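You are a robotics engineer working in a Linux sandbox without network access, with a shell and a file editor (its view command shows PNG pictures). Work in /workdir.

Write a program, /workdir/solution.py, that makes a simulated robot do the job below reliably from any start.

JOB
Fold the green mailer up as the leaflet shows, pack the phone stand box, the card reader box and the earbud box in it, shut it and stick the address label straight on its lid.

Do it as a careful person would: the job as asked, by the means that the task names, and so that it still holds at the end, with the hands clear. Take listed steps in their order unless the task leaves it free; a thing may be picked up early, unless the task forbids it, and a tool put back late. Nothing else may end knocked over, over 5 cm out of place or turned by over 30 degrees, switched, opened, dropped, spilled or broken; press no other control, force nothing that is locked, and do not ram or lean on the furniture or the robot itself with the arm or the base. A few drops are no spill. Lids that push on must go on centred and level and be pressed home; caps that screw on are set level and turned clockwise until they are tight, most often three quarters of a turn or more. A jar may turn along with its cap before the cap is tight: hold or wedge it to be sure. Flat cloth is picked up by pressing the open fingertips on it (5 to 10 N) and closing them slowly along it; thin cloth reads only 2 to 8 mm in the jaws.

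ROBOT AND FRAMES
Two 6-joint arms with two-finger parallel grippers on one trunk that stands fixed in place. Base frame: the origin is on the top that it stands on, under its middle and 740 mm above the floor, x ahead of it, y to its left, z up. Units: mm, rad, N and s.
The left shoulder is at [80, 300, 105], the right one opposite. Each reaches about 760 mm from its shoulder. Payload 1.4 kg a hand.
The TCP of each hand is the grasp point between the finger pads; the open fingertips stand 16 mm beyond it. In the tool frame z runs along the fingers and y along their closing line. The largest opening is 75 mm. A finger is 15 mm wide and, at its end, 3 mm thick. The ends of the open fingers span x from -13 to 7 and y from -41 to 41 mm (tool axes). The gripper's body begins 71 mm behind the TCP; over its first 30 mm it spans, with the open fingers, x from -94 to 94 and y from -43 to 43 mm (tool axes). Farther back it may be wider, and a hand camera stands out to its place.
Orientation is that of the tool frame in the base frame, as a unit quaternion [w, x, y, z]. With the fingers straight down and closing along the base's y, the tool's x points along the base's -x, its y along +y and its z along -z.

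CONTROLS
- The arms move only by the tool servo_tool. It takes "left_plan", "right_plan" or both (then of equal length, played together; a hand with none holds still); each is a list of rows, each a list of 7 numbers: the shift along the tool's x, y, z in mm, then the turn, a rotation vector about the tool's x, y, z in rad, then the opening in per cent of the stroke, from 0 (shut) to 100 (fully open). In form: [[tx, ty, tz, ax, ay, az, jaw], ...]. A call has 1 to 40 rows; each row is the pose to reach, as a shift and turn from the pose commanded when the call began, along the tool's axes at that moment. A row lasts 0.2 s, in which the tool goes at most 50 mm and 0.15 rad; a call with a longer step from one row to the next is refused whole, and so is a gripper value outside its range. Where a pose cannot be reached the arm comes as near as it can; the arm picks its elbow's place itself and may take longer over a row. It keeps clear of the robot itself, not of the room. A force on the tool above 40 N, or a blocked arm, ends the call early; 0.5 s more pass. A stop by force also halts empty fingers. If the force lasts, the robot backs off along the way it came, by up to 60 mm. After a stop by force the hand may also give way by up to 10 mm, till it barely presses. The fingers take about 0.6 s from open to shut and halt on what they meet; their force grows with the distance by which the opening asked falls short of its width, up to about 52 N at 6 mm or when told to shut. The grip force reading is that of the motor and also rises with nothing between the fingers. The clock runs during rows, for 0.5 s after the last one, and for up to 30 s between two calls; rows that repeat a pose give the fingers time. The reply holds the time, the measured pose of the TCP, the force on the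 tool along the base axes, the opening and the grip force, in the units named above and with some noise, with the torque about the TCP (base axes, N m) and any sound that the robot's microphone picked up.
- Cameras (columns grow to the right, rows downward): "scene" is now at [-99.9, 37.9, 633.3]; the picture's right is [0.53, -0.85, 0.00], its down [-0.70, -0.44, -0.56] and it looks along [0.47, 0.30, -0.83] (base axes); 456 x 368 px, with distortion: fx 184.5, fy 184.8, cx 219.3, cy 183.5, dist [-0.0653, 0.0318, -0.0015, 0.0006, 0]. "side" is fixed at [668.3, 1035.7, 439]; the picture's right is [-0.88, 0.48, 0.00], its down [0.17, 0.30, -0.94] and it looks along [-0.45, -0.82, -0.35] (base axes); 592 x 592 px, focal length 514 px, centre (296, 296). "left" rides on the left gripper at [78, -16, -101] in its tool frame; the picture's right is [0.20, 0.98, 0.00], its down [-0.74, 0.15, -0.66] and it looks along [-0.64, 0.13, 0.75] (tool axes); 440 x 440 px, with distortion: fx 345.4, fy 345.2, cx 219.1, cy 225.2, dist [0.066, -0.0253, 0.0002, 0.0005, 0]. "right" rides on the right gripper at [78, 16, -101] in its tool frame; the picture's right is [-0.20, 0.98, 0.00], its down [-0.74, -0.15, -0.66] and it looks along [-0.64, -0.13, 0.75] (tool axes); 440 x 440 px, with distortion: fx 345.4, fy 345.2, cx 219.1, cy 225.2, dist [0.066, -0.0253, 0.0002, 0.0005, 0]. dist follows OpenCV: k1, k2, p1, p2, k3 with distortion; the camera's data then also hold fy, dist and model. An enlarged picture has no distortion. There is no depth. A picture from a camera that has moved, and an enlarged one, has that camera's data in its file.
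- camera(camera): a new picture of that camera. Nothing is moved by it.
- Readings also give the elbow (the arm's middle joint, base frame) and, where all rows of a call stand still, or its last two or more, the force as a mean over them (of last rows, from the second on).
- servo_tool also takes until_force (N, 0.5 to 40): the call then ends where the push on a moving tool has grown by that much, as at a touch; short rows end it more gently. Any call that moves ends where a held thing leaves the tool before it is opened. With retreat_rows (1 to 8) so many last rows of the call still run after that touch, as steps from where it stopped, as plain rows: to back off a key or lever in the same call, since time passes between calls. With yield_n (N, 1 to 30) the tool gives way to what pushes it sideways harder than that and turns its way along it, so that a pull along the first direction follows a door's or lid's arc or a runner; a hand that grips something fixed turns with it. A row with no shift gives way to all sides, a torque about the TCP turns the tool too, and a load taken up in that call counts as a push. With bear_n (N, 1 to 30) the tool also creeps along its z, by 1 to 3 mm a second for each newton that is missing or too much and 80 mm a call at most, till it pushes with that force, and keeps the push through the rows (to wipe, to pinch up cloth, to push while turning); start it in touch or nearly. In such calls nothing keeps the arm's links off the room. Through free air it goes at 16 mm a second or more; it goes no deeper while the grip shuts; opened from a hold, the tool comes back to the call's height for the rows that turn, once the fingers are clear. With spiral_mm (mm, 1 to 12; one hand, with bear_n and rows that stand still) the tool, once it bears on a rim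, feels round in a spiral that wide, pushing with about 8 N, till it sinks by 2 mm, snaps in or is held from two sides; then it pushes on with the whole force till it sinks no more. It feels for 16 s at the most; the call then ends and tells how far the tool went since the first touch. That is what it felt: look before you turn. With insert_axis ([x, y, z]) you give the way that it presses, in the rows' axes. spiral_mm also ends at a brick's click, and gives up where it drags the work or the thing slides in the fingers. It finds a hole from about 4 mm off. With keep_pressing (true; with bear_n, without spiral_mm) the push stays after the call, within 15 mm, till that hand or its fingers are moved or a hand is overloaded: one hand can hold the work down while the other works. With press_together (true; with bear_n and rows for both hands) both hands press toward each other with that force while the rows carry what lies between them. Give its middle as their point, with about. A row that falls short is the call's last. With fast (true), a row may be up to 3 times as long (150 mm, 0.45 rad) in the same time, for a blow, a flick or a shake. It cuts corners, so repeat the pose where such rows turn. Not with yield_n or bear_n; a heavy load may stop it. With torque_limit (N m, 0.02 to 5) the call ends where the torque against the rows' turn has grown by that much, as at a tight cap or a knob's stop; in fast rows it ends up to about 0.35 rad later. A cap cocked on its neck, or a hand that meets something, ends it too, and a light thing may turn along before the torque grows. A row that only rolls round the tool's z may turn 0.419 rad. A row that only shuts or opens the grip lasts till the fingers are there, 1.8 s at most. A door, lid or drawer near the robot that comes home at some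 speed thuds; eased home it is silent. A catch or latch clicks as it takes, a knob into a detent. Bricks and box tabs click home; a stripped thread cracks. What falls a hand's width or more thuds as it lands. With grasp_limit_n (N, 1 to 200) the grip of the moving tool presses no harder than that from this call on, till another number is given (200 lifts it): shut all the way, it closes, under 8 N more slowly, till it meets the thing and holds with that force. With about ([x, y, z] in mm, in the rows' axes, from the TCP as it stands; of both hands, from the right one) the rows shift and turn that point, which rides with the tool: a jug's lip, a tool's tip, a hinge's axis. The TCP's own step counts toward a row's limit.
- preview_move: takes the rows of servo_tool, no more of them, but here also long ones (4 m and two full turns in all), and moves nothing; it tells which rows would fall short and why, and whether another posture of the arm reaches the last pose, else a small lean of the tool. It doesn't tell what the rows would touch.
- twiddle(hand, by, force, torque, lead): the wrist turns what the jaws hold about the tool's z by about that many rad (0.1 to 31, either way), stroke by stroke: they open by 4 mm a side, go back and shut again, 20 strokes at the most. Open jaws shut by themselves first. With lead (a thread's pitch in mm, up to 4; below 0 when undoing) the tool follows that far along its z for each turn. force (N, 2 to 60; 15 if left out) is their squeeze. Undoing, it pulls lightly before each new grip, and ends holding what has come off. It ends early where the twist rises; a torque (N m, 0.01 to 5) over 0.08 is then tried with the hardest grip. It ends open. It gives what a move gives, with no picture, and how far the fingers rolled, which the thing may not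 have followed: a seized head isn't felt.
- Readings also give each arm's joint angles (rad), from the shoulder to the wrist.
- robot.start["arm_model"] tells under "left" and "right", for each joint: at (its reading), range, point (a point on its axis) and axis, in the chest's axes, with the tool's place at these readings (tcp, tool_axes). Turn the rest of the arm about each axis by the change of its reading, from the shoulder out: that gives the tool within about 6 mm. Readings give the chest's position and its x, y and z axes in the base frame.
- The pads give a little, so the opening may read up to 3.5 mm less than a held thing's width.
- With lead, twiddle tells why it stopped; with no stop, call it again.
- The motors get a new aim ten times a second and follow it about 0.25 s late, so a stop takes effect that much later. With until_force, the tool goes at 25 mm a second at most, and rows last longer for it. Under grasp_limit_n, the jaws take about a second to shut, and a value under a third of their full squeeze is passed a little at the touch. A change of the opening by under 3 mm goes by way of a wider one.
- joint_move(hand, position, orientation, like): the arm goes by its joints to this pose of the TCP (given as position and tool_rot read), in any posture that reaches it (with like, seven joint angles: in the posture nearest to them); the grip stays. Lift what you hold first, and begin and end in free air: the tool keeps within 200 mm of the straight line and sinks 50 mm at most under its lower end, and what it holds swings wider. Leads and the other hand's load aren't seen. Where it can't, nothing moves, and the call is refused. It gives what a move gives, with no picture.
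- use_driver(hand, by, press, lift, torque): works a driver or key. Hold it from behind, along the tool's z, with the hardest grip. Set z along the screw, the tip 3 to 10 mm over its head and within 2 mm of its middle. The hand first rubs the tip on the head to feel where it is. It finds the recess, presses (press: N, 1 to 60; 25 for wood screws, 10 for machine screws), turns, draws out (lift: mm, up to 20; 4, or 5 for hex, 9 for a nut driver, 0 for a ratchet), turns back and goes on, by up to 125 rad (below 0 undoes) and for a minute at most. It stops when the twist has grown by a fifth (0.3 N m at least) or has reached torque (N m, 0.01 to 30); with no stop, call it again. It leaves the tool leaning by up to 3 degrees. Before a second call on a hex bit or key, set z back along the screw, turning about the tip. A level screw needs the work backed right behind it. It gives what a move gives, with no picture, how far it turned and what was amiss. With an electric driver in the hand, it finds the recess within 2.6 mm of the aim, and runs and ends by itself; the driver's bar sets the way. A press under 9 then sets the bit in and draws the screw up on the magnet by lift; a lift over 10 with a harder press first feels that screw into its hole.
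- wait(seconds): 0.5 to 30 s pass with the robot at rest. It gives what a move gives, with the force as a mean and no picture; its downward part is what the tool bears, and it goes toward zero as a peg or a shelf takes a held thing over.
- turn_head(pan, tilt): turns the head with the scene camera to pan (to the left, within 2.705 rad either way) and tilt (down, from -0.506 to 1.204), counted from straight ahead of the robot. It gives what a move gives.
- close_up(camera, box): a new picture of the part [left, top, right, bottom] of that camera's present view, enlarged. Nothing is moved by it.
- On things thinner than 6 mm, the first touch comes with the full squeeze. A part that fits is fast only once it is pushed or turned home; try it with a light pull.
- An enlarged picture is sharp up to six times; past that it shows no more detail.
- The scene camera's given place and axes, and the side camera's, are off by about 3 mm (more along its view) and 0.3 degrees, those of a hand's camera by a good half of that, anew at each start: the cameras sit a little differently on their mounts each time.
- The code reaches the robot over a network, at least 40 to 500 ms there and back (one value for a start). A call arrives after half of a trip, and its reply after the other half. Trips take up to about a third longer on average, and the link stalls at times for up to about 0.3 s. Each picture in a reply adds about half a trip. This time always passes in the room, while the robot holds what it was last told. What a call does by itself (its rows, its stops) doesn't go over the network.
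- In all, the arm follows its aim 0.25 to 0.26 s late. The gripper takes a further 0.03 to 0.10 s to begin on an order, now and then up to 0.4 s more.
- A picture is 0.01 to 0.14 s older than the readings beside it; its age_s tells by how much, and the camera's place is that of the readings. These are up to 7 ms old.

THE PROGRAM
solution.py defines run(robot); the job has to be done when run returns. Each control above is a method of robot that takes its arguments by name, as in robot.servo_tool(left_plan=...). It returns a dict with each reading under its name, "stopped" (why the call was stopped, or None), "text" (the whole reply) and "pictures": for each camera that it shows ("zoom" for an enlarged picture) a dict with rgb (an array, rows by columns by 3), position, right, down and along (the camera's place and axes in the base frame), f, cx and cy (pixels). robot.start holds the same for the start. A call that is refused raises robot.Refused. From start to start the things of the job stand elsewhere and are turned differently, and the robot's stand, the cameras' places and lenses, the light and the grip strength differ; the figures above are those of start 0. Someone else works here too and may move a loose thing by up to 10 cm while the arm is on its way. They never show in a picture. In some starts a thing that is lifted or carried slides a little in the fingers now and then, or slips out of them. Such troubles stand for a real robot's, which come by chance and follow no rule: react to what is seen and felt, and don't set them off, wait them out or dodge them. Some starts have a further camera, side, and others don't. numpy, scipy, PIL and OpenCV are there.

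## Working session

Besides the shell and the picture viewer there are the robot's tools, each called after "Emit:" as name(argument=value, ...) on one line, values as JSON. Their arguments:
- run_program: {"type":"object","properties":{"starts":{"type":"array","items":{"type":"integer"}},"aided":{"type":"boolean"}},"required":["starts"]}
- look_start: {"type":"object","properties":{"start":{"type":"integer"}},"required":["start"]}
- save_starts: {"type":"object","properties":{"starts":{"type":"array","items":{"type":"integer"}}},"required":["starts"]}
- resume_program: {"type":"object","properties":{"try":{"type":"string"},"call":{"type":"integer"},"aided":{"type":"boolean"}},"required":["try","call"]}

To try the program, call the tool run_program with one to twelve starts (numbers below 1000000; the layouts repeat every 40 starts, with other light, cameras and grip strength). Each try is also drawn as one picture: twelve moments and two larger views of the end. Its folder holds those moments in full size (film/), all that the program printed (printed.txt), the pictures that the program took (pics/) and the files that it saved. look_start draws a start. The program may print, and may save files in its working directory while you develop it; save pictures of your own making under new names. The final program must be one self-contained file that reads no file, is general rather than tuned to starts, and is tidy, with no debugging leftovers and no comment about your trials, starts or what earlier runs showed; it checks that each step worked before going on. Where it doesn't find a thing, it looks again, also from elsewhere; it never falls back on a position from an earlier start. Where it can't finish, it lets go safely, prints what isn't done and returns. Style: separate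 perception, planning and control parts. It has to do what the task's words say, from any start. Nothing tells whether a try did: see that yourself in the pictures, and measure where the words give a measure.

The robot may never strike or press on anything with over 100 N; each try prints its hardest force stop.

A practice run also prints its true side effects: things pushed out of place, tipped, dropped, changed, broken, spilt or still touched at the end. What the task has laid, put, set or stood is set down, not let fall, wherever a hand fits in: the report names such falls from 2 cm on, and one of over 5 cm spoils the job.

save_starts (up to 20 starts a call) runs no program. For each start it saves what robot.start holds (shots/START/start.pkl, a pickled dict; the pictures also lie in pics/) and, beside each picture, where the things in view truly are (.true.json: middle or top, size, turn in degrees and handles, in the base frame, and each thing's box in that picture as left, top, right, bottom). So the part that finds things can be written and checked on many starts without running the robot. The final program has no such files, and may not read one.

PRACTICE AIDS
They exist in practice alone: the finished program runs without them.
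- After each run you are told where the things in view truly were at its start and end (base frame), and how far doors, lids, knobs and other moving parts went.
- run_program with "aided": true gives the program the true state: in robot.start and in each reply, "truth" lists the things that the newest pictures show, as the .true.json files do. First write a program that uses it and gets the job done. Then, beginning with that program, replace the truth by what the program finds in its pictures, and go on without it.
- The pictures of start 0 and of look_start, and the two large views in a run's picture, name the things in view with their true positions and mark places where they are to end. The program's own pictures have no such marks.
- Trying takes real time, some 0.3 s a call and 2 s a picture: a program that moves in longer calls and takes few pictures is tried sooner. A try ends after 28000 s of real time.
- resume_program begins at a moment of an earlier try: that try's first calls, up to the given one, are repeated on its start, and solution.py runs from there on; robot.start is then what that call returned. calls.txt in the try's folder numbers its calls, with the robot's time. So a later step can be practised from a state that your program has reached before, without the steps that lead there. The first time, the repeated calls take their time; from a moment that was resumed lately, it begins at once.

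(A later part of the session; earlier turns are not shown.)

```bash
cd /workdir; grep -n "DONE raise_side_-" -B3 -A62 runs/087_start47/log.txt | grep -v "see[0-9]" | cut -c1-230
```

```text
256-   [  -1 -103  105] e [-1  0  1] f10 l1.1 w0.0 g41 [-3 -3  1] M[-2  2] y-0 t0 be+=82 fe-=85 be-=84 outer-=70 top-=11 inner-=42
259:DONE raise_side_- call 510 t=956 cpu=55 [330.  25.] -24 front=80 back=76 fe+=62 be+=77 inner+=25 fe-=76 be-=75 outer-=37 inner-=24
261-  astride [65  0 25] e [ 1  0 -3] f0 l0.0 w35.0 g0 [ 7 -2  1] M[-1  1] y0 t0 be+=82 be-=78
262-  grip [65  0 25] e [ 4  0 -3] f0 l0.0 w2.1 g56 [ 4 -1  0] M[3 2] y0 t1 front=89 be+=82 fe-=84 be-=78 outer-=32
263-  slide [-50  13  25] e [-112   13   -3] f0 l0.0 w2.1 g56 [-4  3 -1] M[ 9 -5] y-17 t1 front=89 be+=82 fe-=83 be-=78 outer-=31
266-PLAN left 0.8 b143 d21 -> b180 d42 hold [-36. 105.]b-169 d53
268-  astride [-36 112  45] e [ 0  6 -1] f0 l0.0 w30.3 g0 [1 1 2] M[ 2 -1] y0 t0 be-=78
269-  grip [-37 109  45] e [ 0  3 -1] f0 l0.0 w1.9 g56 [2 2 1] M[-1  2] y-1 t0 
270-  down [-37 109  45] e [-11   3   7] f0 l0.0 w1.9 g56 [2 2 1] M[-1  2] y-1 t0 be-=78 outer-=31 inner-=22
273-  near [ -23 -195   48] e [ 1  1 -2] f0 l0.0 w24.2 g0 [-5 -4 -2] M[1 1] y-0 t0 be-=78 inner-=22
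274-   [ -24 -182   61] e [0 0 3] f3 l-1.8 w24.2 g0 [-3 -6 -2] M[1 1] y-0 t0 fe-=82 be-=78 inner-=22
275-   [ -24 -118   99] e [0 0 1] f2 l-0.1 w27.2 g0 [-4 -5  0] M[2 2] y1 t0 fe-=88 be-=85 outer-=76 top-=3 inner-=24
276-  down [-26 110  35] e [ 0  4 -3] f0 l0.0 w1.9 g56 [ 0  2 12] M[2 2] y1 t0 fe-=88 be-=89 outer-=76 top-=3 inner-=24
277-   [-27 -89  97] e [-3 -3  2] f0 l3.5 w41.2 g0 [-5 -5  1] M[2 2] y1 t0 fe-=90 be-=90 outer-=90 top-=7 inner-=33
278-   [-28 -76  89] e [-4 -2  4] f2 l3.9 w49.2 g0 [-4 -4  3] M[2 2] y1 t0 fe-=90 be-=90 outer-=90 top-=15 inner-=53
279-   [-24 -69  71] e [ 0 -1 -1] f4 l-1.5 w47.2 g1 [-2 -1  1] M[2 2] y1 t0 fe-=90 be-=90 outer-=90 top-=14 inner-=90
280-   [-25 -69  60] e [-1 -1 -2] f4 l-2.0 w41.6 g1 [-5 -2  2] M[2 2] y1 t0 fe-=90 be-=90 outer-=90 top-=12 inner-=110
281-   [-26 -73  50] e [-2 -2 -1] f3 l-2.2 w34.2 g1 [1 1 0] M[2 1] y1 t0 fe-=89 be-=90 outer-=87 top-=10 inner-=127
282-   [-28 -79  45] e [-4 -1  2] f2 l-0.3 w26.5 g1 [-4 -1  3] M[1 2] y1 t0 fe-=90 be-=90 outer-=90 top-=9 inner-=138
283-   [-28 -85  42] e [-4  1  3] f2 l2.1 w18.2 g10 [-1  0  6] M[1 2] y-0 t0 fe-=90 be-=90 outer-=90 top-=25 inner-=135 wing-=-4
284-   [-29 -86  41] e [-5  0  3] f3 l0.5 w17.8 g8 [5 1 3] M[0 2] y-0 t0 fe-=90 be-=90 outer-=90 top-=26 inner-=134 wing-=-4
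285-  squeeze [-31 -90  40] e [-7  4  6] f0 l0.0 w16.2 g8 [4 0 7] M[-1  1] y-0 t0 fe-=90 be-=90 outer-=90 top-=32 inner-=131 wing-=-4 Y81.02 z8.81
286-  squeeze [-27 -96  23] e [-2  4  0] f14 l200.0 w17.1 g3 [ 7  2 21] M[-2  1] y-1 t0 fe+=63 be+=80 fe-=90 be-=90 outer-=90 top-=41 inner-=127 Y85.56 z6.89
287-  squeeze [-28 -98  23] e [-3  2  0] f14 l5.0 w10.3 g6 [ 4  1 16] M[-2  1] y-1 t0 fe+=63 be+=80 fe-=90 be-=90 outer-=90 top-=55 inner-=123 Y94.57 z4.52
288-  squeeze [-26 -98  20] e [-2  2 -3] f26 l5.0 w8.8 g28 [ 8  2 20] M[-2  1] y-1 t0 fe+=63 be+=80 fe-=90 be-=90 outer-=90 top-=59 inner-=121 Y96.94 z4.05
289-  squeeze [-22 -96  14] e [  3   4 -10] f38 l5.0 w8.8 g28 [ 1  0 23] M[-2  1] y-1 t0 fe+=63 be+=80 fe-=90 be-=90 outer-=90 top-=60 inner-=120 Y96.90 z3.97
290-  squeeze [-21 -96  13] e [  3   4 -10] f45 l5.0 w8.8 g28 [-1  0 26] M[-2  1] y-1 t0 fe+=63 be+=80 fe-=90 be-=90 outer-=90 top-=60 inner-=120 Y96.88 z3.94
291-  squeeze [-21 -97  12] e [  3   3 -11] f49 l5.0 w8.8 g28 [-2  1 31] M[-2  1] y-1 t0 fe+=63 be+=80 fe-=90 be-=90 outer-=90 top-=60 inner-=119 Y96.85 z3.89
292-  squeeze [-21 -96  12] e [  4   3 -12] f52 l4.0 w8.8 g28 [ 0  1 29] M[-2  1] y-1 t0 fe+=63 be+=80 fe-=90 be-=90 outer-=90 top-=61 inner-=119 Y96.94 z3.83
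293-  squeeze [-21 -96  11] e [  4   4 -12] f52 l200.0 w20.6 g0 [ 0  1 28] M[-3  0] y-1 t4 fe+=63 be+=80 inner+=23 fe-=90 be-=90 outer-=89 top-=75 inner-=97 Y87.40 z3.20
294-  squeeze [-26 -99  20] e [-2  1 -4] f14 l200.0 w16.7 g0 [ 4  3 11] M[-3  0] y-1 t1 fe+=63 be+=80 fe-=90 be-=90 outer-=89 top-=73 inner-=100 Y88.48 z3.23
295-  squeeze [-26 -99  20] e [-2  1 -4] f14 l4.0 w14.4 g2 [ 3  2 12] M[-2  0] y-1 t0 fe+=63 be+=80 fe-=90 be-=90 outer-=90 top-=71 inner-=103 Y90.14 z3.20
296-  squeeze [-27 -97  20] e [-3  2 -3] f26 l4.0 w14.4 g2 [ 2  1 22] M[-2  0] y-1 t0 fe+=63 be+=80 fe-=90 be-=90 outer-=90 top-=71 inner-=103 Y90.25 z3.18
297-  squeeze [-23 -96  14] e [ 2  3 -9] f38 l4.0 w13.9 g5 [ 1  1 21] M[-2  0] y-1 t0 fe+=63 be+=80 fe-=90 be-=90 outer-=90 top-=71 inner-=103 Y90.26 z3.19
298-  squeeze [-21 -95  11] e [  4   5 -12] f50 l4.0 w13.8 g4 [ 3  1 24] M[-2  0] y-1 t0 fe+=63 be+=80 fe-=90 be-=90 outer-=90 top-=71 inner-=103 Y90.37 z3.18
299-  squeeze [-20 -95   9] e [  5   5 -14] f60 l4.0 w13.8 g4 [ 4  3 32] M[-2  0] y-1 t0 fe+=63 be+=80 fe-=90 be-=90 outer-=90 top-=71 inner-=103 Y90.37 z3.16
300-  squeeze [-20 -95   9] e [  5   5 -14] f63 l3.0 w14.1 g4 [-1  2 36] M[-2  0] y-1 t0 fe+=63 be+=80 fe-=90 be-=90 outer-=90 top-=71 inner-=103 Y90.48 z3.14
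301-  squeeze [-20 -96   9] e [  4   4 -14] f63 l200.0 w20.1 g0 [-2  2 38] M[-2  0] y-1 t3 fe+=63 be+=80 inner+=23 fe-=90 be-=90 outer-=90 top-=72 inner-=102 Y90.22 z3.09
302-  squeeze [ -27 -100   20] e [-2  0 -3] f14 l200.0 w17.3 g0 [ 5  2 13] M[-2  0] y-1 t2 fe+=63 be+=80 fe-=90 be-=90 outer-=90 top-=71 inner-=103 Y90.14 z3.19
303-  squeeze [ -28 -100   21] e [-3 -1 -3] f14 l6.0 w12.5 g5 [ 0  1 14] M[-2 -2] y-1 t0 fe+=63 be+=80 fe-=90 be-=90 outer-=90 top-=69 inner-=107 Y92.17 z3.15
304-  squeeze [-27 -99  19] e [-2  1 -4] f26 l6.0 w12.5 g5 [ 2  0 20] M[-2 -2] y-1 t0 fe+=63 be+=80 fe-=90 be-=90 outer-=90 top-=69 inner-=107 Y92.39 z3.12
305-  squeeze [-23 -98  14] e [ 1  2 -9] f38 l6.0 w12.4 g4 [ 3  0 22] M[-2 -2] y-1 t0 fe+=63 be+=80 fe-=90 be-=90 outer-=90 top-=69 inner-=107 Y92.50 z3.11
306-  squeeze [-22 -97  12] e [  3   3 -11] f50 l6.0 w12.4 g5 [-4 -1 25] M[-2 -2] y-1 t0 fe+=63 be+=80 fe-=90 be-=90 outer-=90 top-=69 inner-=107 Y92.50 z3.12
307-  squeeze [-21 -97  10] e [  4   3 -13] f59 l6.0 w12.4 g4 [ 2  2 31] M[-2 -2] y-1 t0 fe+=63 be+=80 fe-=90 be-=90 outer-=90 top-=69 inner-=107 Y92.62 z3.10
308-  squeeze [-20 -96   9] e [  5   4 -14] f62 l5.0 w12.1 g3 [-1  1 35] M[-2 -2] y-1 t0 fe+=63 be+=80 fe-=90 be-=90 outer-=90 top-=70 inner-=107 Y92.95 z3.09
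309-  squeeze [-21 -96  10] e [  4   4 -13] f62 l200.0 w20.2 g0 [-3  1 36] M[-2 -2] y-1 t3 fe+=63 be+=80 inner+=23 fe-=90 be-=90 outer-=90 top-=71 inner-=106 Y92.92 z3.02
310-  squeeze [-27 -99  21] e [-3  0 -2] f14 l200.0 w16.9 g0 [ 5  3 11] M[-2 -2] y-1 t0 fe+=63 be+=80 fe-=90 be-=90 outer-=90 top-=70 inner-=107 Y92.84 z3.11
311-  squeeze [ -27 -100   21] e [-3  0 -2] f14 l5.0 w11.4 g5 [ 1  0 10] M[-2 -2] y-1 t0 fe+=63 be+=80 fe-=90 be-=90 outer-=90 top-=69 inner-=108 Y93.44 z3.06
312-  squeeze [-26 -99  19] e [-2  1 -4] f26 l5.0 w11.3 g4 [ 1  0 20] M[-2 -2] y-1 t0 fe+=63 be+=80 fe-=90 be-=90 outer-=90 top-=69 inner-=108 Y93.66 z3.03
313-  squeeze [-22 -98  13] e [  2   1 -10] f38 l5.0 w11.5 g4 [ 0  1 22] M[-2 -2] y-1 t0 fe+=63 be+=80 fe-=90 be-=90 outer-=90 top-=69 inner-=108 Y93.78 z3.04
314-  squeeze [-21 -97  11] e [  3   3 -12] f50 l5.0 w11.5 g4 [-2 -1 31] M[-2 -2] y-1 t0 fe+=63 be+=80 fe-=90 be-=90 outer-=90 top-=69 inner-=108 Y93.77 z3.03
315-  squeeze [-21 -97  10] e [  4   3 -13] f54 l5.0 w11.5 g4 [ 4  1 30] M[-2 -2] y-1 t0 fe+=63 be+=80 fe-=90 be-=90 outer-=90 top-=69 inner-=108 Y93.89 z3.01
316-  squeeze [-20 -96   9] e [  4   4 -14] f58 l5.0 w11.4 g3 [ 1  0 35] M[-2 -2] y-1 t0 fe+=63 be+=80 fe-=90 be-=90 outer-=90 top-=69 inner-=108 Y94.00 z3.00
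317-  squeeze [-20 -96   9] e [  5   4 -14] f61 l4.0 w11.4 g4 [ 5  1 36] M[-2 -2] y-1 t0 fe+=63 be+=80 fe-=90 be-=90 outer-=90 top-=69 inner-=108 Y94.11 z3.00
318-  squeeze [-20 -95   9] e [  4   5 -14] f61 l200.0 w20.3 g0 [ 4  2 34] M[-2 -2] y-1 t2 fe+=63 be+=80 inner+=23 fe-=90 be-=90 outer-=90 top-=70 inner-=107 Y94.08 z2.96
```

```bash
cd /workdir; for s in 52 54 77; do echo == $s; grep -E "squeeze|SOUND|DONE lock" runs/087_start$s/log.txt | sed -E 's/(fe|be|outer|wing)[+-]=-?[0-9]+ //g; s/  squeeze //' | cut -c1-150 | head -42; done
```

```text
== 52
[-28 -92  40] e [-4  1  5] f0 l0.0 w14.5 g8 [3 1 7] M[4 3] y3 t0 top-=39 inner-=129 Y85.27 z7.09
[-27 -98  24] e [-2  2  1] f14 l200.0 w16.9 g2 [ 2  0 16] M[1 2] y2 t0 top-=44 inner-=126 Y86.90 z6.36
[ -28 -101   24] e [-3 -1  1] f14 l5.0 w8.6 g41 [ 6  1 10] M[1 2] y1 t0 top-=58 inner-=122 Y96.91 z4.17
[ -26 -101   22] e [-1 -1 -1] f26 l5.0 w8.9 g8 [ 4  2 18] M[1 2] y1 t0 top-=60 inner-=119 Y96.75 z3.91
[-23 -99  18] e [ 1  1 -6] f38 l5.0 w9.0 g8 [-2  0 22] M[1 2] y1 t0 top-=64 inner-=116 Y96.90 z3.54
[-21 -98  13] e [  3   2 -10] f48 l5.0 w9.0 g9 [ 2  1 19] M[2 2] y1 t0 top-=66 inner-=114 Y96.91 z3.32
[-19 -98  10] e [  5   2 -13] f60 l5.0 w9.2 g5 [ 3  2 28] M[2 2] y1 t0 top-=69 inner-=111 Y96.89 z3.01
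  SOUND heard: click, click
[-21 -96  10] e [  4   4 -13] f63 l4.0 w9.2 g6 [-5  0 28] M[3 2] y1 t0 top-=85 inner-=96 Y96.93 z1.19
DONE lock_side_- call 555 t=1133 cpu=73 [334.  25.] 140 front=87 back=90 inner+=23 top-=88 inner-=92
[-32  94  38] e [-2  1  4] f0 l0.0 w11.3 g9 [3 3 2] M[1 1] y-0 t0 top+=49 inner+=125 Y90.62 z5.38
[-31  99  24] e [0 0 0] f14 l200.0 w17.6 g1 [ 0 -2  9] M[1 1] y-0 t0 front=89 top+=46 inner+=125 top-=90 inner-=90 Y87.55 z6.09
[-32 102  24] e [-1  2  1] f14 l5.0 w9.5 g6 [-2 -1  5] M[1 1] y-0 t0 front=89 top+=58 inner+=121 top-=90 inner-=90 Y96.09 z4.17
[-31 102  22] e [ 0  2 -1] f26 l5.0 w9.0 g3 [ 0 -1 13] M[1 1] y-0 t0 front=89 top+=60 inner+=119 top-=90 inner-=90 Y96.84 z3.88
[-29 103  20] e [ 1  3 -3] f38 l5.0 w9.4 g5 [ 0 -3 18] M[1 1] y1 t1 front=89 top+=72 inner+=108 top-=90 inner-=90 Y96.88 z2.66
[-27 104  16] e [ 4  5 -7] f50 l5.0 w9.5 g6 [-1 -1 18] M[1 1] y1 t1 front=89 top+=78 inner+=102 top-=90 inner-=90 Y96.93 z1.98
  SOUND heard: click, click
[-25 105  13] e [  5   6 -10] f62 l5.0 w9.5 g5 [-1  0 20] M[1 1] y1 t0 front=89 top+=80 inner+=100 top-=90 inner-=90 Y96.89 z1.76
DONE lock_side_+ call 651 t=1311 cpu=84 [312.  -2.] -170 front=89 back=87 lid=-4 tuck=4 top+=88 inner+=92 top-=88 inner-=92
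== 54
[-28 -92  40] e [-4  2  6] f0 l0.0 w17.0 g10 [1 0 6] M[ 2 -1] y-1 t0 top-=29 inner-=133 Y79.50 z9.59
[-31 -99  27] e [-6  1  3] f14 l200.0 w20.3 g1 [2 1 9] M[-1 -1] y-2 t0 top-=40 inner-=127 Y83.87 z7.39
[ -30 -100   26] e [-6  0  3] f14 l5.0 w17.6 g2 [-1 -1 10] M[-1 -1] y-2 t0 top-=44 inner-=126 Y86.83 z6.42
[ -29 -102   22] e [-4 -2 -1] f26 l5.0 w9.5 g6 [-2 -1 18] M[-1 -1] y-2 t0 top-=62 inner-=117 Y96.85 z3.67
[ -27 -102   18] e [-2 -2 -5] f38 l5.0 w9.5 g5 [ 1 -2 20] M[-1 -1] y-2 t0 top-=67 inner-=113 Y96.85 z3.18
[ -25 -102   14] e [ 0 -2 -9] f50 l5.0 w9.5 g5 [-1 -1 20] M[-1 -1] y-2 t0 top-=68 inner-=112 Y96.83 z3.13
[ -23 -102   12] e [  2  -2 -11] f62 l5.0 w9.6 g6 [-8 -2 28] M[-1 -1] y-2 t0 top-=69 inner-=111 Y96.87 z2.96
[ -23 -102   12] e [  2  -2 -12] f65 l4.0 w9.6 g6 [-5 -1 29] M[-1 -1] y-2 t0 top-=70 inner-=110 Y96.85 z2.91
[ -22 -102   11] e [  2  -2 -12] f65 l200.0 w20.3 g0 [-3  1 29] M[-1 -1] y-2 t3 top-=72 inner-=107 Y95.75 z2.74
[ -28 -101   21] e [-3 -1 -2] f14 l200.0 w17.4 g0 [0 0 7] M[-1 -1] y-2 t1 top-=70 inner-=109 Y95.80 z2.87
[ -28 -102   22] e [-4 -2 -1] f14 l4.0 w9.4 g8 [2 1 6] M[0 1] y-2 t0 top-=69 inner-=111 Y96.89 z3.00
[ -28 -102   22] e [-3 -2 -2] f26 l4.0 w9.7 g6 [-2 -3 19] M[-1  0] y-2 t0 top-=69 inner-=111 Y96.88 z2.97
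[ -25 -101   18] e [ 0 -1 -5] f38 l4.0 w9.6 g6 [ 0  0 20] M[-1  0] y-2 t0 top-=70 inner-=110 Y96.87 z2.95
[ -23 -101   13] e [  2  -1 -10] f50 l4.0 w9.7 g6 [-6 -1 24] M[-1  0] y-2 t0 top-=70 inner-=110 Y96.87 z2.94
[ -22 -101   11] e [  3  -1 -12] f61 l4.0 w9.7 g6 [ 0  0 30] M[-1  0] y-2 t0 top-=70 inner-=110 Y96.84 z2.87
  SOUND heard: click, click
[ -21 -102   10] e [  4  -2 -13] f64 l3.0 w9.6 g5 [ 2  1 28] M[1 0] y-2 t0 top-=82 inner-=98 Y96.85 z1.55
DONE lock_side_- call 562 t=1076 cpu=65 [344.  31.] 136 front=90 back=89 lid=2 tuck=2 inner+=25 top-=88 inner-=92 wing-=2
[-35  93  40] e [-5  0  6] f0 l0.0 w13.4 g9 [-1 -1  5] M[3 0] y0 t0 back=84 top+=43 inner+=127 inner-=98 Y86.65 z6.51
[-30  99  22] e [ 0 -1 -1] f14 l200.0 w17.1 g2 [ 1 -2  8] M[3 0] y0 t0 front=90 back=84 top+=45 inner+=125 inner-=98 Y86.80 z6.26
[-31 101  22] e [ 0  1 -1] f14 l5.0 w12.6 g3 [2 0 7] M[3 0] y0 t0 front=90 back=84 top+=52 inner+=123 inner-=98 Y91.87 z4.94
[-30 102  20] e [ 1  3 -3] f26 l5.0 w8.6 g27 [ 6  2 14] M[3 0] y0 t0 front=90 back=84 top+=59 inner+=120 inner-=98 Y96.81 z4.01
[-28 103  17] e [ 2  3 -6] f38 l5.0 w8.6 g26 [ 0  0 20] M[3 0] y0 t0 front=90 back=84 top+=60 inner+=120 inner-=98 Y96.90 z3.97
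[-24 104  12] e [  6   4 -11] f50 l5.0 w8.6 g26 [-2 -1 22] M[3 0] y0 t0 front=90 back=84 top+=60 inner+=120 inner-=98 Y96.88 z3.95
[-24 104  12] e [  6   4 -11] f59 l5.0 w8.6 g26 [-2 -1 24] M[3 0] y0 t0 front=90 back=84 top+=60 inner+=120 inner-=98 Y96.87 z3.92
[-24 104  12] e [  7   5 -12] f65 l5.0 w8.6 g27 [ 3  3 28] M[3 0] y0 t0 front=90 back=84 top+=60 inner+=119 inner-=98 Y96.84 z3.88
[-24 104  11] e [  7   5 -12] f68 l4.0 w8.6 g26 [-2 -1 30] M[3 0] y0 t0 front=90 back=84 top+=61 inner+=119 inner-=98 Y96.83 z3.84
[-23 105  10] e [  8   5 -13] f68 l200.0 w19.6 g0 [-4 -1 28] M[3 1] y0 t4 front=90 back=84 top+=72 inner+=101 inner-=98 Y89.30 z3.19
[-30 101  21] e [ 1  1 -2] f14 l200.0 w17.4 g0 [ 0 -1  5] M[3 1] y0 t2 front=90 back=84 top+=72 inner+=101 inner-=98 Y88.76 z3.34
[-30 102  21] e [ 0  2 -2] f14 l4.0 w9.2 g8 [3 2 2] M[4 1] y0 t0 front=90 back=84 top+=69 inner+=111 inner-=98 Y96.89 z3.01
[-29 102  20] e [ 1  2 -3] f26 l4.0 w9.2 g8 [ 3  0 11] M[4 1] y0 t0 front=90 back=84 top+=69 inner+=111 inner-=98 Y96.90 z3.02
[-28 103  18] e [ 3  3 -5] f38 l4.0 w9.1 g8 [-1 -1 17] M[4 1] y0 t0 front=90 back=84 top+=74 inner+=107 inner-=98 Y96.84 z2.51
[-26 103  14] e [ 5  4 -9] f50 l4.0 w9.1 g8 [ 1  0 18] M[4 1] y0 t0 front=90 back=84 top+=76 inner+=105 inner-=98 Y97.00 z2.28
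  SOUND heard: click, click
[-24 106  11] e [  6   6 -12] f62 l4.0 w9.1 g8 [-1 -3 19] M[4 1] y0 t0 front=90 back=84 top+=80 inner+=100 inner-=98 Y97.00 z1.75
DONE lock_side_+ call 677 t=1266 cpu=76 [312.  -9.] -170 front=89 back=86 lid=-8 tuck=3 top+=88 inner+=92 top-=88 inner-=92 wing-=-4
== 77
[-30 -95  41] e [-6 -1  6] f0 l0.0 w12.8 g8 [ 0 -1  5] M[ 0 -6] y0 t0 top-=46 inner-=125 Y88.22 z5.97
[-24 -99  22] e [ 1  1 -1] f14 l200.0 w17.5 g1 [ 5  1 17] M[-1 -7] y-1 t0 top-=47 inner-=123 Y86.57 z6.18
[ -24 -103   23] e [ 0 -3  0] f14 l5.0 w8.9 g8 [ 3  1 14] M[-1 -7] y-1 t0 top-=60 inner-=120 Y96.78 z3.96
[ -23 -102   20] e [ 1 -2 -3] f26 l5.0 w8.9 g8 [ 0 -2 19] M[-1 -7] y-1 t0 top-=61 inner-=119 Y96.82 z3.82
[ -21 -102   17] e [ 4 -2 -6] f38 l5.0 w9.0 g8 [ 7  3 24] M[-1 -7] y-1 t0 top-=65 inner-=115 Y96.86 z3.46
[ -20 -101   16] e [ 4 -2 -7] f45 l5.0 w9.3 g5 [ 0 -1 23] M[-1 -7] y-1 t0 top-=68 inner-=112 Y96.94 z3.13
[ -19 -101   15] e [ 5 -1 -8] f52 l5.0 w9.3 g6 [ 2  0 27] M[-1 -7] y-1 t0 top-=69 inner-=111 Y96.90 z3.04
[ -19 -102   15] e [ 6 -2 -9] f55 l4.0 w9.4 g6 [-2  0 30] M[-1 -7] y-1 t0 top-=70 inner-=110 Y96.84 z2.88
[ -19 -100   14] e [ 6  0 -9] f55 l200.0 w20.5 g0 [ 3  3 29] M[-1 -7] y-1 t2 inner+=28 top-=72 inner-=107 Y95.74 z2.72
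[ -24 -102   22] e [ 0 -2 -1] f14 l200.0 w16.3 g0 [ 2  0 11] M[ 0 -7] y-2 t0 top-=71 inner-=108 Y95.66 z2.81
[ -25 -104   23] e [ 0 -4  0] f14 l4.0 w9.1 g19 [-4 -1  8] M[-1 -6] y-1 t0 top-=71 inner-=110 Y96.94 z2.81
[ -24 -103   21] e [ 1 -3 -2] f26 l4.0 w9.1 g18 [-2 -2 15] M[-1 -6] y-1 t0 top-=71 inner-=110 Y96.94 z2.81
[ -22 -102   18] e [ 2 -3 -5] f38 l4.0 w9.1 g19 [ 1  1 20] M[-1 -6] y-1 t0 top-=71 inner-=109 Y96.93 z2.80
[ -20 -101   16] e [ 4 -1 -8] f50 l4.0 w9.1 g18 [ 1  0 25] M[-1 -6] y-1 t0 top-=71 inner-=109 Y96.81 z2.78
[ -20 -101   15] e [ 5 -1 -9] f59 l4.0 w9.2 g18 [-4 -1 30] M[-1 -6] y-1 t0 top-=72 inner-=108 Y96.89 z2.66
[ -19 -102   14] e [ 5 -2 -9] f62 l3.0 w9.2 g19 [-1  0 29] M[-1 -6] y-1 t0 top-=74 inner-=106 Y96.93 z2.42
  SOUND heard: click, click
[ -18 -100   12] e [  7   0 -11] f62 l200.0 w19.8 g0 [-3  2 24] M[ 1 -7] y-2 t3 inner+=28 top-=94 inner-=86 Y96.91 z0.14
DONE lock_side_- call 622 t=1218 cpu=90 [314. 253.] 172 front=84 back=88 lid=3 inner+=35 top-=88 inner-=92
[-27  92  41] e [-3 -2  7] f0 l0.0 w15.6 g10 [8 4 4] M[-2 -2] y1 t0 back=85 top+=32 inner+=131 Y80.60 z8.95
[-27  99  22] e [-2 -1 -1] f14 l200.0 w17.4 g3 [0 1 8] M[-2 -2] y1 t0 front=90 back=85 top+=41 inner+=127 inner-=90 Y85.55 z6.87
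[-27 100  21] e [-2  0 -2] f14 l5.0 w14.2 g4 [1 1 9] M[-2 -2] y1 t0 front=90 back=85 top+=48 inner+=125 inner-=90 Y89.45 z5.63
[-26 102  19] e [-2  2 -4] f26 l5.0 w8.7 g20 [ 6  3 16] M[-2 -2] y1 t0 front=90 back=85 top+=59 inner+=121 inner-=90 Y96.94 z4.04
[-23 103  14] e [ 2  3 -9] f38 l5.0 w8.7 g20 [ 6  3 23] M[-2 -3] y1 t0 front=90 back=85 top+=60 inner+=119 inner-=90 Y96.86 z3.91
[-21 103   7] e [  4   3 -16] f46 l5.0 w8.7 g20 [-2  0 26] M[-1 -3] y1 t0 front=90 back=85 top+=61 inner+=119 inner-=90 Y96.84 z3.87
[-21 104   7] e [  4   4 -16] f50 l5.0 w8.7 g20 [ 1  1 28] M[-1 -3] y1 t0 front=90 back=85 top+=61 inner+=119 inner-=90 Y96.82 z3.83
[-20 103   6] e [  5   3 -17] f52 l4.0 w8.7 g20 [-3 -3 31] M[-1 -3] y1 t1 front=90 back=85 top+=62 inner+=117 inner-=90 Y96.85 z3.68
[-22 101   6] e [  3   1 -17] f52 l200.0 w19.8 g0 [ 2  1 27] M[-1 -3] y1 t2 front=90 back=85 top+=71 inner+=104 inner-=90 Y91.06 z3.12
[-27  99  20] e [-2 -1 -3] f14 l200.0 w17.1 g0 [5 2 7] M[ 0 -3] y2 t0 front=90 back=85 top+=70 inner+=103 inner-=90 Y88.38 z3.62
[-27  99  21] e [-2 -1 -2] f14 l4.0 w9.4 g5 [3 1 8] M[ 1 -5] y3 t0 front=90 back=85 top+=69 inner+=111 inner-=90 Y96.88 z2.98
[-25 100  18] e [-1  0 -5] f26 l4.0 w9.4 g5 [ 2  1 16] M[ 1 -5] y3 t0 front=90 back=85 top+=71 inner+=109 inner-=90 Y96.92 z2.78
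  SOUND heard: click, click
[-23 101  13] e [  1   1 -10] f38 l4.0 w9.5 g6 [ 3  1 22] M[ 1 -5] y3 t0 front=90 back=85 top+=80 inner+=100 inner-=90 Y96.88 z1.72
DONE lock_side_+ call 931 t=1698 cpu=141 [284. 281.] -143 front=89 back=87 lid=-11 tuck=2 top+=88 inner+=92 top-=88 inner-=92
```

```bash
cd /workdir; cat dev/x.py
```

```text
# ---- dev experiment helper (aided)
import os
TN={'front':'front wall','back':'back wall','lid':'lid','tuck':'tuck flap'}
for t_,s_ in (('+','right'),('-','left')):
    for a_,b_ in (('front ear','front ear'),('back ear','back ear'),('outer','outer wall'),('top','wall top'),('inner','inner wall'),('wing','lid wing')): TN[a_+t_]=s_+' '+b_
class Proxy:
    clicks=0
    def __init__(s,robot): s.r=robot; s.n=0; s.start=robot.start; s.Refused=robot.Refused; s.tr={}; s.last=[]; s.t=0; s.note(robot.start)
    def note(s,r):
        T=r.get('truth') or []; s.truth=T; s.t=r.get('time_s',s.t)
        for t in T: s.tr[t['name'].replace('green mailer ','')]=t
        s.last=[t['name'].replace('green mailer ','') for t in T]
        if r.get('stopped'): print('  STOP',r['stopped'][:70])
        for l in r.get('text','').splitlines():
            if 'heard' in l or 'sound' in l.lower() or 'click' in l: print('  SOUND',l[:100]); s.clicks+='click' in l
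    def __getattr__(s,k):
        def f(**a): s.n+=1; r=getattr(s.r,k)(**a); s.note(r); return r
        return f
def ang(a): return ' '.join('%s=%.0f'%(k.replace('ront ear','e').replace('ack ear','e'),v) for k,v in a.items() if abs(v)>1.5)
def foot(R,tag):
    o,t,i=np.radians(np.cumsum([R.tr[TN[n+tag]]['now'] if TN[n+tag] in R.tr else 0 for n in ('outer','top','inner')]))
    return 103.24+65.07*np.cos(o)+6.8*np.cos(t)+66*np.cos(i), 1.5+65.07*np.sin(o)+6.8*np.sin(t)+66*np.sin(i)
class XE(Eyes):
    TRUE=True; LOG=False
    def truth_angles(s): R=s.robot; return {n:R.tr[t]['now'] for n,t in TN.items() if t in R.last}
    def track(s,view,worked=()):
        R=s.robot; ta=s.truth_angles(); before=copy.deepcopy(s.belief)
        if 'TW' in globals():
            M=TW.body('floor'); s.expect(TW.angles(),0.7,place=flat_pose(*M[:2,3],yaw_of(M))@shift(TW.P.get('off',(0,0,0)))); s.belief.blur('mailer',[.3,.3,.003],slice(3)); return True
        t=time.time(); ok=Eyes.track(s,view,worked); met=s.belief.met; o=''; A=s.angles
        if 'green mailer' in R.last:
            m=R.tr['green mailer']; o='err %s %.1f t%.0f'%(np.round(s.place[:2,3]-m['centre'][:2]).astype(int),wrap(np.degrees(yaw_of(s.place))-m['yaw'],90),m.get('tilt',0))
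        off={n:a for n,a in ta.items() if abs(A[n]-a)>6 and n[:3]!='top'}
        s.k=getattr(s,'k',0)+1; s.off={**{n:a for n,a in getattr(s,'off',{}).items() if n not in ta},**off}
        print('   see%d'%s.k,view.source,ok,'%d/%d'%(met.sum(),len(met)),o,'%.1fs'%(time.time()-t),*['%s=%.0f~%.0f(%.0f)'%(n.replace(' ear','e'),A[n],s.doubt(n),a) for n,a in off.items()])
        v=copy.copy(view); v.eye=None; v.known={}; v.smooth=v.shares=None
        dump((v,before['mailer'],before.spread('mailer'),s.belief['mailer'],ta,ok,R.truth),'v%03d.pkl'%s.k)
        return ok
def fix(c):
    for d in (c.room.things,c.room.fixtures):
        for v in d.values(): Solid.__init__(v,v.pose,v.outline,v.low,v.high)
    c.room.__dict__.setdefault('filled',0); c.room.caution=0; c.room.barred=[]; c.failures=0; return c
def adapt(c):
    c.arms.__dict__.setdefault('clicks',0)
    c.__dict__.setdefault('loose',['label',*ITEMS]); c.__dict__.setdefault('holding',None); c.__dict__.setdefault('done',[]); c.__dict__.setdefault('home',None); c.snapping=False; B=c.eyes.belief; B.__dict__.setdefault('met',np.zeros(0,bool)); B.__dict__.setdefault('sought',np.zeros(0,int))
    if 'slide' in c.done: c.done+=['settle']
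class X(Job):
    @staticmethod
    def get(robot,verbose=1):
        P=Proxy(robot)
        if 'arm_model' in robot.start and robot.start.get('time_s',0)<2:
            c=X.__new__(X); A=Arms(P); Hands.__init__(c,A,XE(A)); c.loose=['label',*ITEMS]; c.done=[]; c.home=None; c.snapping=False; c.n=0; c.side=View(robot.start['pictures']['side']) if 'side' in robot.start['pictures'] else None
        else:
            t0=robot.start['time_s']; print('t0',t0)
            for f in sorted(glob.glob('/workdir/runs/*/ck_*.pkl'),key=lambda f:(abs(float(f.split('_')[-1][:-4])-t0)//3,-int(f.split('/')[3][:3])))[:12]:
                c,P.n,P.tr=undump(f); e=max(np.abs(c.arms[h].q-np.array(robot.start[h+'_joint angles'])[JOINTS]).max() for h in HANDS)
                if e<.02: break
            else: raise Exception('no checkpoint')
            print('resumed',f); adapt(c)
        if 'TW' in globals():
            M=TW.body('floor'); c.eyes.belief.put('mailer',np.r_[M[:2,3],yaw_of(M),np.zeros(len(CARD_SHAPE.creases))],np.full(3+len(CARD_SHAPE.creases),.01)); c.expect(TW.angles(),.7)
            for h in HANDS: c.eyes.belief.put(h,0*Kinematics.SPREAD,Kinematics.SPREAD*.01)
            for n in TW.loose:
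                if n in ITEMS and np.linalg.norm(TW.body(n)[:2,3]-M[:2,3])<30: c.room.filled=54; c.loose.remove(n)
                elif n in ITEMS: B=TW.body(n); c.eyes.belief.put(n,[*B[:2,3],yaw_of(B)],[1,1,.01])
            c.eyes.recall(c.eyes.belief); c.refresh(); X.look_round=X.look; c.first=os.environ['FROM']; c.side=None
        fix(c)
        c.robot=c.arms.robot=c.eyes.robot=P; c.verbose=verbose; c.room.__dict__.setdefault('filled',0); c.__dict__.setdefault('loose',['label',*ITEMS]); c.__dict__.setdefault('holding',None); return c
    def do(s,tag,f,*a,tries=4,go_on=False):
        if getattr(s,'first',None) in (tag,None): s.first=None
        if tag in s.done or s.first: return
        try: s.attempt(f,*a,tries=tries)
        except Trouble:
            if not go_on: s.obs('failed'); raise
            print('FAILED',tag)
        s.done.append(tag); s.obs(tag); P=s.robot; s.arms.wait(0.5)
        s.robot=s.arms.robot=s.eyes.robot=None
        dump((s,P.n,P.tr),'ck_%s_%.1f.pkl'%(tag.replace(' ','_'),P.t)); s.robot=s.arms.robot=s.eyes.robot=P
        M=s.room.place; print('DONE',tag,'call',P.n,'t=%.0f cpu=%.0f'%(P.t,time.process_time()),np.round(M[:2,3]),'%.0f'%np.degrees(yaw_of(M)),ang(s.angles))
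    def look(s,*h,**k):
        Job.look(s,*h,**k); bad={n:a for n,a in getattr(s.eyes,'off',{}).items() if abs(s.angles[n]-a)>14}; s.eyes.off={}
        if bad: print('MISS',{n:'%.0f>%.0f'%(s.angles[n],a) for n,a in bad.items()})
    FIX=True
    def way(s,hand,start,goal,openings,solids,balls,load=None):
        w=Job.way(s,hand,start,goal,openings,solids,balls,load)
        if not w:
            kin=s.arms[hand].kin; f=lambda q,o:'%.0f/%.0f'%(clearance(arm_balls(kin,q[None],o),solids)[0],robot_clearance(kin,arm_balls(kin,q[None],o),balls)[0])
            print('   noway',hand,np.round(np.degrees(start)),f(start,openings[0]),np.round(np.degrees(goal)),f(goal,openings[1]))
            s.nw=getattr(s,'nw',0)+1; dump((hand,kin,start,goal,openings,solids,balls,load),'noway%d.pkl'%s.nw)
        return w
    def obs(s,tag):
        if 'TW' in globals(): return
        if tag[:4] in ('lock','shut','stic','pack'): print('  TRUE',ang(s.eyes.truth_angles())); s.report()
        if tag in ('stand_clear','shut_lid','failed'):
            P=apply(s.room.place,(0,0,60)); s.snap(P,150,tag); v=s.eyes.head_view(P,150); s.save({'rgb':v.rgb},'head'+tag); print('  TRUE',ang(s.eyes.truth_angles())); s.report()
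    def report(s):
        R=s.robot; m=R.tr.get('green mailer')
        if not m: return
        M=flat_pose(*m['centre'][:2],yaw_of(s.room.place)+np.radians(wrap(m['yaw']-np.degrees(yaw_of(s.room.place)),90)))
        print('  IN',*['%s %s y%.0f t%s;'%(n[:5],np.round(apply(inv(M),R.tr[n]['centre'])).astype(int),wrap(R.tr[n]['yaw']-m['yaw'],90),R.tr[n].get('tilt')) for n in (*ITEMS,'address label') if n in R.last and np.linalg.norm(np.array(R.tr[n]['centre'][:2])-M[:2,3])<130])
    def tell(s,name):
        t=s.robot.tr.get({'label':'address label'}.get(name,name)); b=s.eyes.belief[name] if name in s.eyes.belief else None
        print('  ',name,'believed',None if b is None else np.round(b*[1,1,57.3]),'true',t and (np.round(t['centre']),t.get('yaw'),t.get('tilt')))
    def locate(s,name,*a): Job.locate(s,name,*a); s.tell(name)
    def come_free(s):
        e=sys.exc_info()[1]
        if not isinstance(e,Trouble): traceback.print_exc(limit=-2,file=sys.stdout)
        elif type(s) is X:
            P=s.robot; s.robot=s.arms.robot=s.eyes.robot=None; dump((s,P.n,P.tr),'bad_%d.pkl'%P.n); s.robot=s.arms.robot=s.eyes.robot=P; print('  at call',P.n)
        Job.come_free(s)
    def snap(s,P,half=100,tag=''):
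        if s.side is None: return
        c=s.side; uv=c.project(np.array(P,float)); k=c.f[0]*half/apply(inv(c.pose),P)[2]
        try: r=s.arms.take(s.robot.close_up(camera='side',box=[int(uv[0]-k),int(uv[1]-k),int(uv[0]+k),int(uv[1]+k)]))
        except s.robot.Refused: return
        s.save(r['pictures']['zoom'],tag)
    def cam(s,cam,tag=''): s.save(s.arms.take(s.robot.camera(camera=cam))['pictures'][cam],tag)
    def save(s,p,tag):
        s.n+=1; cv2.imwrite('s%02d_%s.png'%(s.n,tag.replace(' ','_')),(255*(p['rgb'][:,:,::-1]/255.)**0.7).astype(np.uint8))
    def trace(s,h,st,effort,lag):
        if not s.verbose: return
        if st.tag=='feel': print('  feel %.1f'%lag); return
        if st.pose is None: st.pose=st.poses[0]
        if s.snapping: s.snap(s.arms[h].tip,s.snapping,st.tag or '')
        A=s.arms; R=s.robot; a=A[h]; B=inv(s.room.place); now={n:R.tr[t]['now'] for n,t in TN.items() if t in R.last and (abs(R.tr[t]['now']-s.angles.get(n,0))>2.5 or abs(st.angles.get(n,0)-s.angles.get(n,0))>2.5)}
        m=R.tr.get('green mailer'); err=apply(B@a.pose,st.spot)-apply(st.pose,st.spot)
        print(' ',st.tag or '',np.round(apply(B@a.pose,st.spot)).astype(int),'e',np.round(err).astype(int),'f%.0f l%.1f'%(effort,lag),'w%.1f g%.0f'%(a.opening,a.grip),np.round(B[:3,:3]@a.force).astype(int),'M%s y%.0f t%.0f'%(np.round(apply(B,m['centre'])[:2]).astype(int),wrap(m['yaw']-np.degrees(yaw_of(s.room.place)),90),m.get('tilt',0)) if 'green mailer' in R.last else '',ang(now),*(['Y%.2f z%.2f'%foot(R,'+' if st.pose[1,3]>0 else '-')] if st.tag=='squeeze' else []))
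    def planned(s,plan):
        plan=Job.planned(s,plan)
        f=lambda T:'b%.0f d%.0f'%(bearing_of(T[:3,2]),np.degrees(np.arcsin(-T[2,2])))
        if s.verbose and isinstance(plan,Plan): print('PLAN',plan.hand,'%.1f'%plan.cost,f(plan.stations[0].pose),'->',f(plan.stations[-1].pose),'hold '+str(np.round(apply(plan.holder[-2].pose,(0,0,TIP))[:2]))+f(plan.holder[-2].pose) if plan.holder else '')
        return plan

import sys,traceback
def run(robot):
    out=sys.stdout; sys.stdout=open('log.txt','w',1)
    try: main(robot)
    except Exception as e: traceback.print_exc(limit=-3,file=sys.stdout); print(repr(e)[:100],file=out)
    finally: sys.stdout=out
```

```bash
cd /workdir; sed -n '319,400p' runs/087_start47/log.txt | grep -v "see[0-9]" | sed -E 's/(fe\+|be\+|wing[+-]|inner\+)=-?[0-9]+ ?//g' | cut -c1-170 | head -48
```

```text
lock_side: the tabs did not click
  at call 594
PLAN left 0.6 b144 d23 -> b180 d42 hold [-32. 105.]b-170 d47
  astride [-32 111  40] e [ 0  5 -3] f0 l0.0 w30.0 g0 [ 2 -2  1] M[ 2 -1] y0 t0 fe-=84 be-=82 outer-=51 top-=39 inner-=76
  grip [-31 108  40] e [ 0  3 -2] f0 l0.0 w1.9 g56 [ 2 -3  1] M[-1  4] y0 t0 fe-=84 be-=81 top-=39 inner-=76
  down [-31 108  40] e [-6  3  2] f0 l0.0 w1.9 g56 [ 2 -3  1] M[-1  4] y0 t0 fe-=84 be-=81 outer-=50 top-=39 inner-=76
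  near [ -26 -159   32] e [-2 -2  0] f0 l0.0 w14.7 g0 [-1  0 -4] M[1 4] y1 t0 fe-=84 be-=81 top-=39 inner-=76
   [ -25 -144   45] e [-1  1  3] f3 l-2.5 w14.7 g0 [-3 -4 -2] M[2 2] y1 t0 fe-=84 be-=81 top-=39 inner-=76
   [ -25 -134   53] e [-1  0  3] f3 l-1.5 w20.3 g0 [-3 -5 -3] M[3 2] y2 t0 fe-=85 be-=84 outer-=63 top-=39 inner-=76
   [ -24 -121   58] e [0 1 1] f3 l-1.2 w25.1 g0 [-3 -5 -3] M[3 5] y2 t0 fe-=87 be-=87 outer-=74 top-=39 inner-=75
  down [-26 110  33] e [ 0  5 -5] f0 l0.0 w1.9 g56 [-1  3 10] M[3 5] y2 t0 fe-=87 be-=89 outer-=75 top-=39 inner-=75
   [ -30 -117   58] e [-6 -9 -1] f0 l9.2 w30.0 g0 [-2 -9 -1] M[0 7] y1 t0 fe-=87 be-=89 outer-=75 top-=38 inner-=77
   [ -30 -116   58] e [-6 -8 -2] f6 l8.2 w30.0 g0 [ 1 -9  1] M[0 7] y1 t0 fe-=87 be-=89 outer-=75 top-=36 inner-=79
   [ -30 -114   59] e [ -6 -20 -14] f11 l-21.7 w30.0 g0 [-3 -8  0] M[0 8] y1 t0 fe-=88 be-=89 outer-=76 top-=34 inner-=81
   [ -30 -111   61] e [ -6 -17 -12] f0 l-18.7 w29.9 g0 [ -3 -10  -2] M[0 8] y1 t0 fe-=88 be-=89 outer-=78 top-=33 inner-=81
   [-32 -98  62] e [ -8 -18  -6] f0 l-13.1 w41.1 g0 [ -1 -11   0] M[-2 16] y1 t0 fe-=88 be-=89 outer-=82 top-=32 inner-=84
   [-32 -98  62] e [ -8 -18  -6] f0 l-13.1 w41.1 g0 [ -2 -12   0] M[-2 16] y1 t0 fe-=88 be-=89 outer-=82 top-=32 inner-=85
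   [-36 -93  62] e [-12 -24  -1] f0 l-11.9 w45.4 g0 [  2 -14   3] M[-5 18] y-0 t0 fe-=89 be-=89 outer-=84 top-=28 inner-=92
   [-36 -93  62] e [-12 -24  -1] f0 l-11.5 w45.5 g0 [  1 -13   2] M[-5 18] y-0 t0 fe-=89 be-=89 outer-=84 top-=28 inner-=93
   [-36 -92  62] e [-12 -25   1] f0 l-11.2 w40.6 g0 [ -1 -12   2] M[-5 19] y-0 t0 fe-=89 be-=89 outer-=84 top-=29 inner-=92
   [-36 -92  62] e [-12 -25   0] f0 l-11.4 w40.6 g0 [ -2 -11   2] M[-5 19] y-0 t0 fe-=89 be-=89 outer-=84 top-=29 inner-=92
   [-40 -92  60] e [-16 -22   9] f0 l-8.6 w33.8 g0 [  6 -10  11] M[-7 19] y-1 t0 fe-=89 be-=89 outer-=84 top-=31 inner-=91
   [-40 -93  60] e [-16 -22   9] f0 l-9.1 w33.9 g0 [  5 -12  11] M[-7 19] y-1 t0 fe-=89 be-=89 outer-=84 top-=31 inner-=91
   [-41 -95  57] e [-17 -18  14] f0 l-8.6 w24.9 g0 [  4 -10  11] M[-6 18] y-1 t0 fe-=89 be-=89 outer-=84 inner-=86
   [-41 -96  56] e [-17 -18  13] f0 l-9.1 w25.2 g0 [ 5 -9 12] M[-6 18] y-1 t0 fe-=89 be-=89 outer-=84 inner-=84
   [-43 -99  54] e [-19 -13  16] f0 l-8.5 w16.6 g0 [ 2 -6 10] M[-5 17] y-0 t0 fe-=89 be-=89 outer-=84 top-=42 inner-=80
   [-43 -99  54] e [-19 -13  15] f0 l-8.3 w16.7 g0 [ 1 -6  9] M[-5 17] y-0 t0 fe-=89 be-=89 outer-=84 top-=42 inner-=79
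   [-43 -99  54] e [-19 -13  15] f0 l-8.3 w16.7 g0 [ 2 -6 10] M[-5 17] y-0 t0 fe-=89 be-=89 outer-=84 top-=42 inner-=79
   [-43 -99  54] e [-19 -13  16] f0 l-8.2 w16.7 g0 [ 1 -6 10] M[-5 17] y-0 t0 fe-=89 be-=89 outer-=84 top-=42 inner-=79
  squeeze [ -40 -100   47] e [-16  -6  13] f0 l0.0 w0.2 g33 [ 2 -3  7] M[-5 17] y-0 t0 fe-=89 be-=89 outer-=84 top-=44 inner-=78 Y46.48 z43.06
lock_side: the tabs did not click
  at call 646
  astride [60  2 26] e [-1  2 -2] f0 l0.0 w31.3 g0 [0 0 2] M[ 1 -2] y1 t0 fe-=83 be-=82 top-=41 inner-=74
  grip [58  4 24] e [-3  4 -4] f0 l0.0 w1.8 g56 [-4  3  5] M[-3 -2] y1 t0 front=90 fe-=87 be-=79 top-=41 inner-=74
  slide [ 45 -17  25] e [-16 -17  -3] f0 l0.0 w1.8 g56 [ 4 -2  0] M[-15 -24] y4 t0 front=90 fe-=87 be-=79 top-=41 inner-=74
PLAN left 0.6 b144 d23 -> b180 d42 hold [-34. 105.]b-170 d50
  astride [-33 111  44] e [1 5 0] f0 l0.0 w30.0 g0 [1 0 3] M[ 1 -1] y0 t0 fe-=86 be-=78 top-=41 inner-=74
  grip [-33 107  43] e [ 0  2 -2] f0 l0.0 w2.0 g56 [-1  5  0] M[0 2] y0 t0 fe-=86 be-=78 top-=41 inner-=74
  down [-33 107  43] e [-7  2  5] f0 l0.0 w2.0 g56 [-1  5  0] M[0 2] y0 t0 fe-=86 be-=78 outer-=49 top-=41 inner-=74
  near [ -27 -158   32] e [-3 -2  1] f0 l0.0 w14.4 g0 [-3 -4 -2] M[1 0] y0 t0 fe-=86 be-=78 top-=41 inner-=74
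   [ -25 -144   46] e [-1  0  3] f3 l-2.5 w14.3 g0 [-2 -5 -3] M[1 0] y0 t0 fe-=86 be-=79 outer-=51 top-=40 inner-=74
   [ -24 -132   53] e [0 2 2] f3 l-2.5 w20.0 g0 [-1 -4 -3] M[1 0] y0 t0 fe-=87 be-=83 outer-=66 top-=39 inner-=73
   [ -24 -121   58] e [0 1 2] f3 l-1.4 w25.3 g0 [-3 -5 -2] M[2 1] y0 t0 fe-=88 outer-=79 top-=39 inner-=73
  down [-26 108  33] e [ 0  3 -5] f0 l0.0 w2.0 g56 [ 4 -4 12] M[1 0] y0 t1 fe-=88 outer-=78 top-=39 inner-=73
   [ -28 -115   59] e [-4 -7 -1] f0 l6.8 w30.3 g0 [-1 -8 -1] M[-1  2] y-1 t0 fe-=89 outer-=82 top-=39 inner-=77
   [ -28 -113   58] e [-4 -5 -1] f4 l5.0 w30.0 g0 [-4 -9 -2] M[-1  2] y-1 t0 fe-=89 outer-=83 top-=39 inner-=77
   [ -28 -108   61] e [ -4 -15 -13] f7 l-18.3 w29.7 g0 [-3 -7 -3] M[-2  6] y0 t1 fe-=89 outer-=83 top-=39 inner-=78
   [ -28 -108   62] e [ -4 -14 -12] f0 l-16.9 w29.6 g0 [ 0 -6 -6] M[-2  6] y0 t1 fe-=89 outer-=83 top-=39 inner-=78
```

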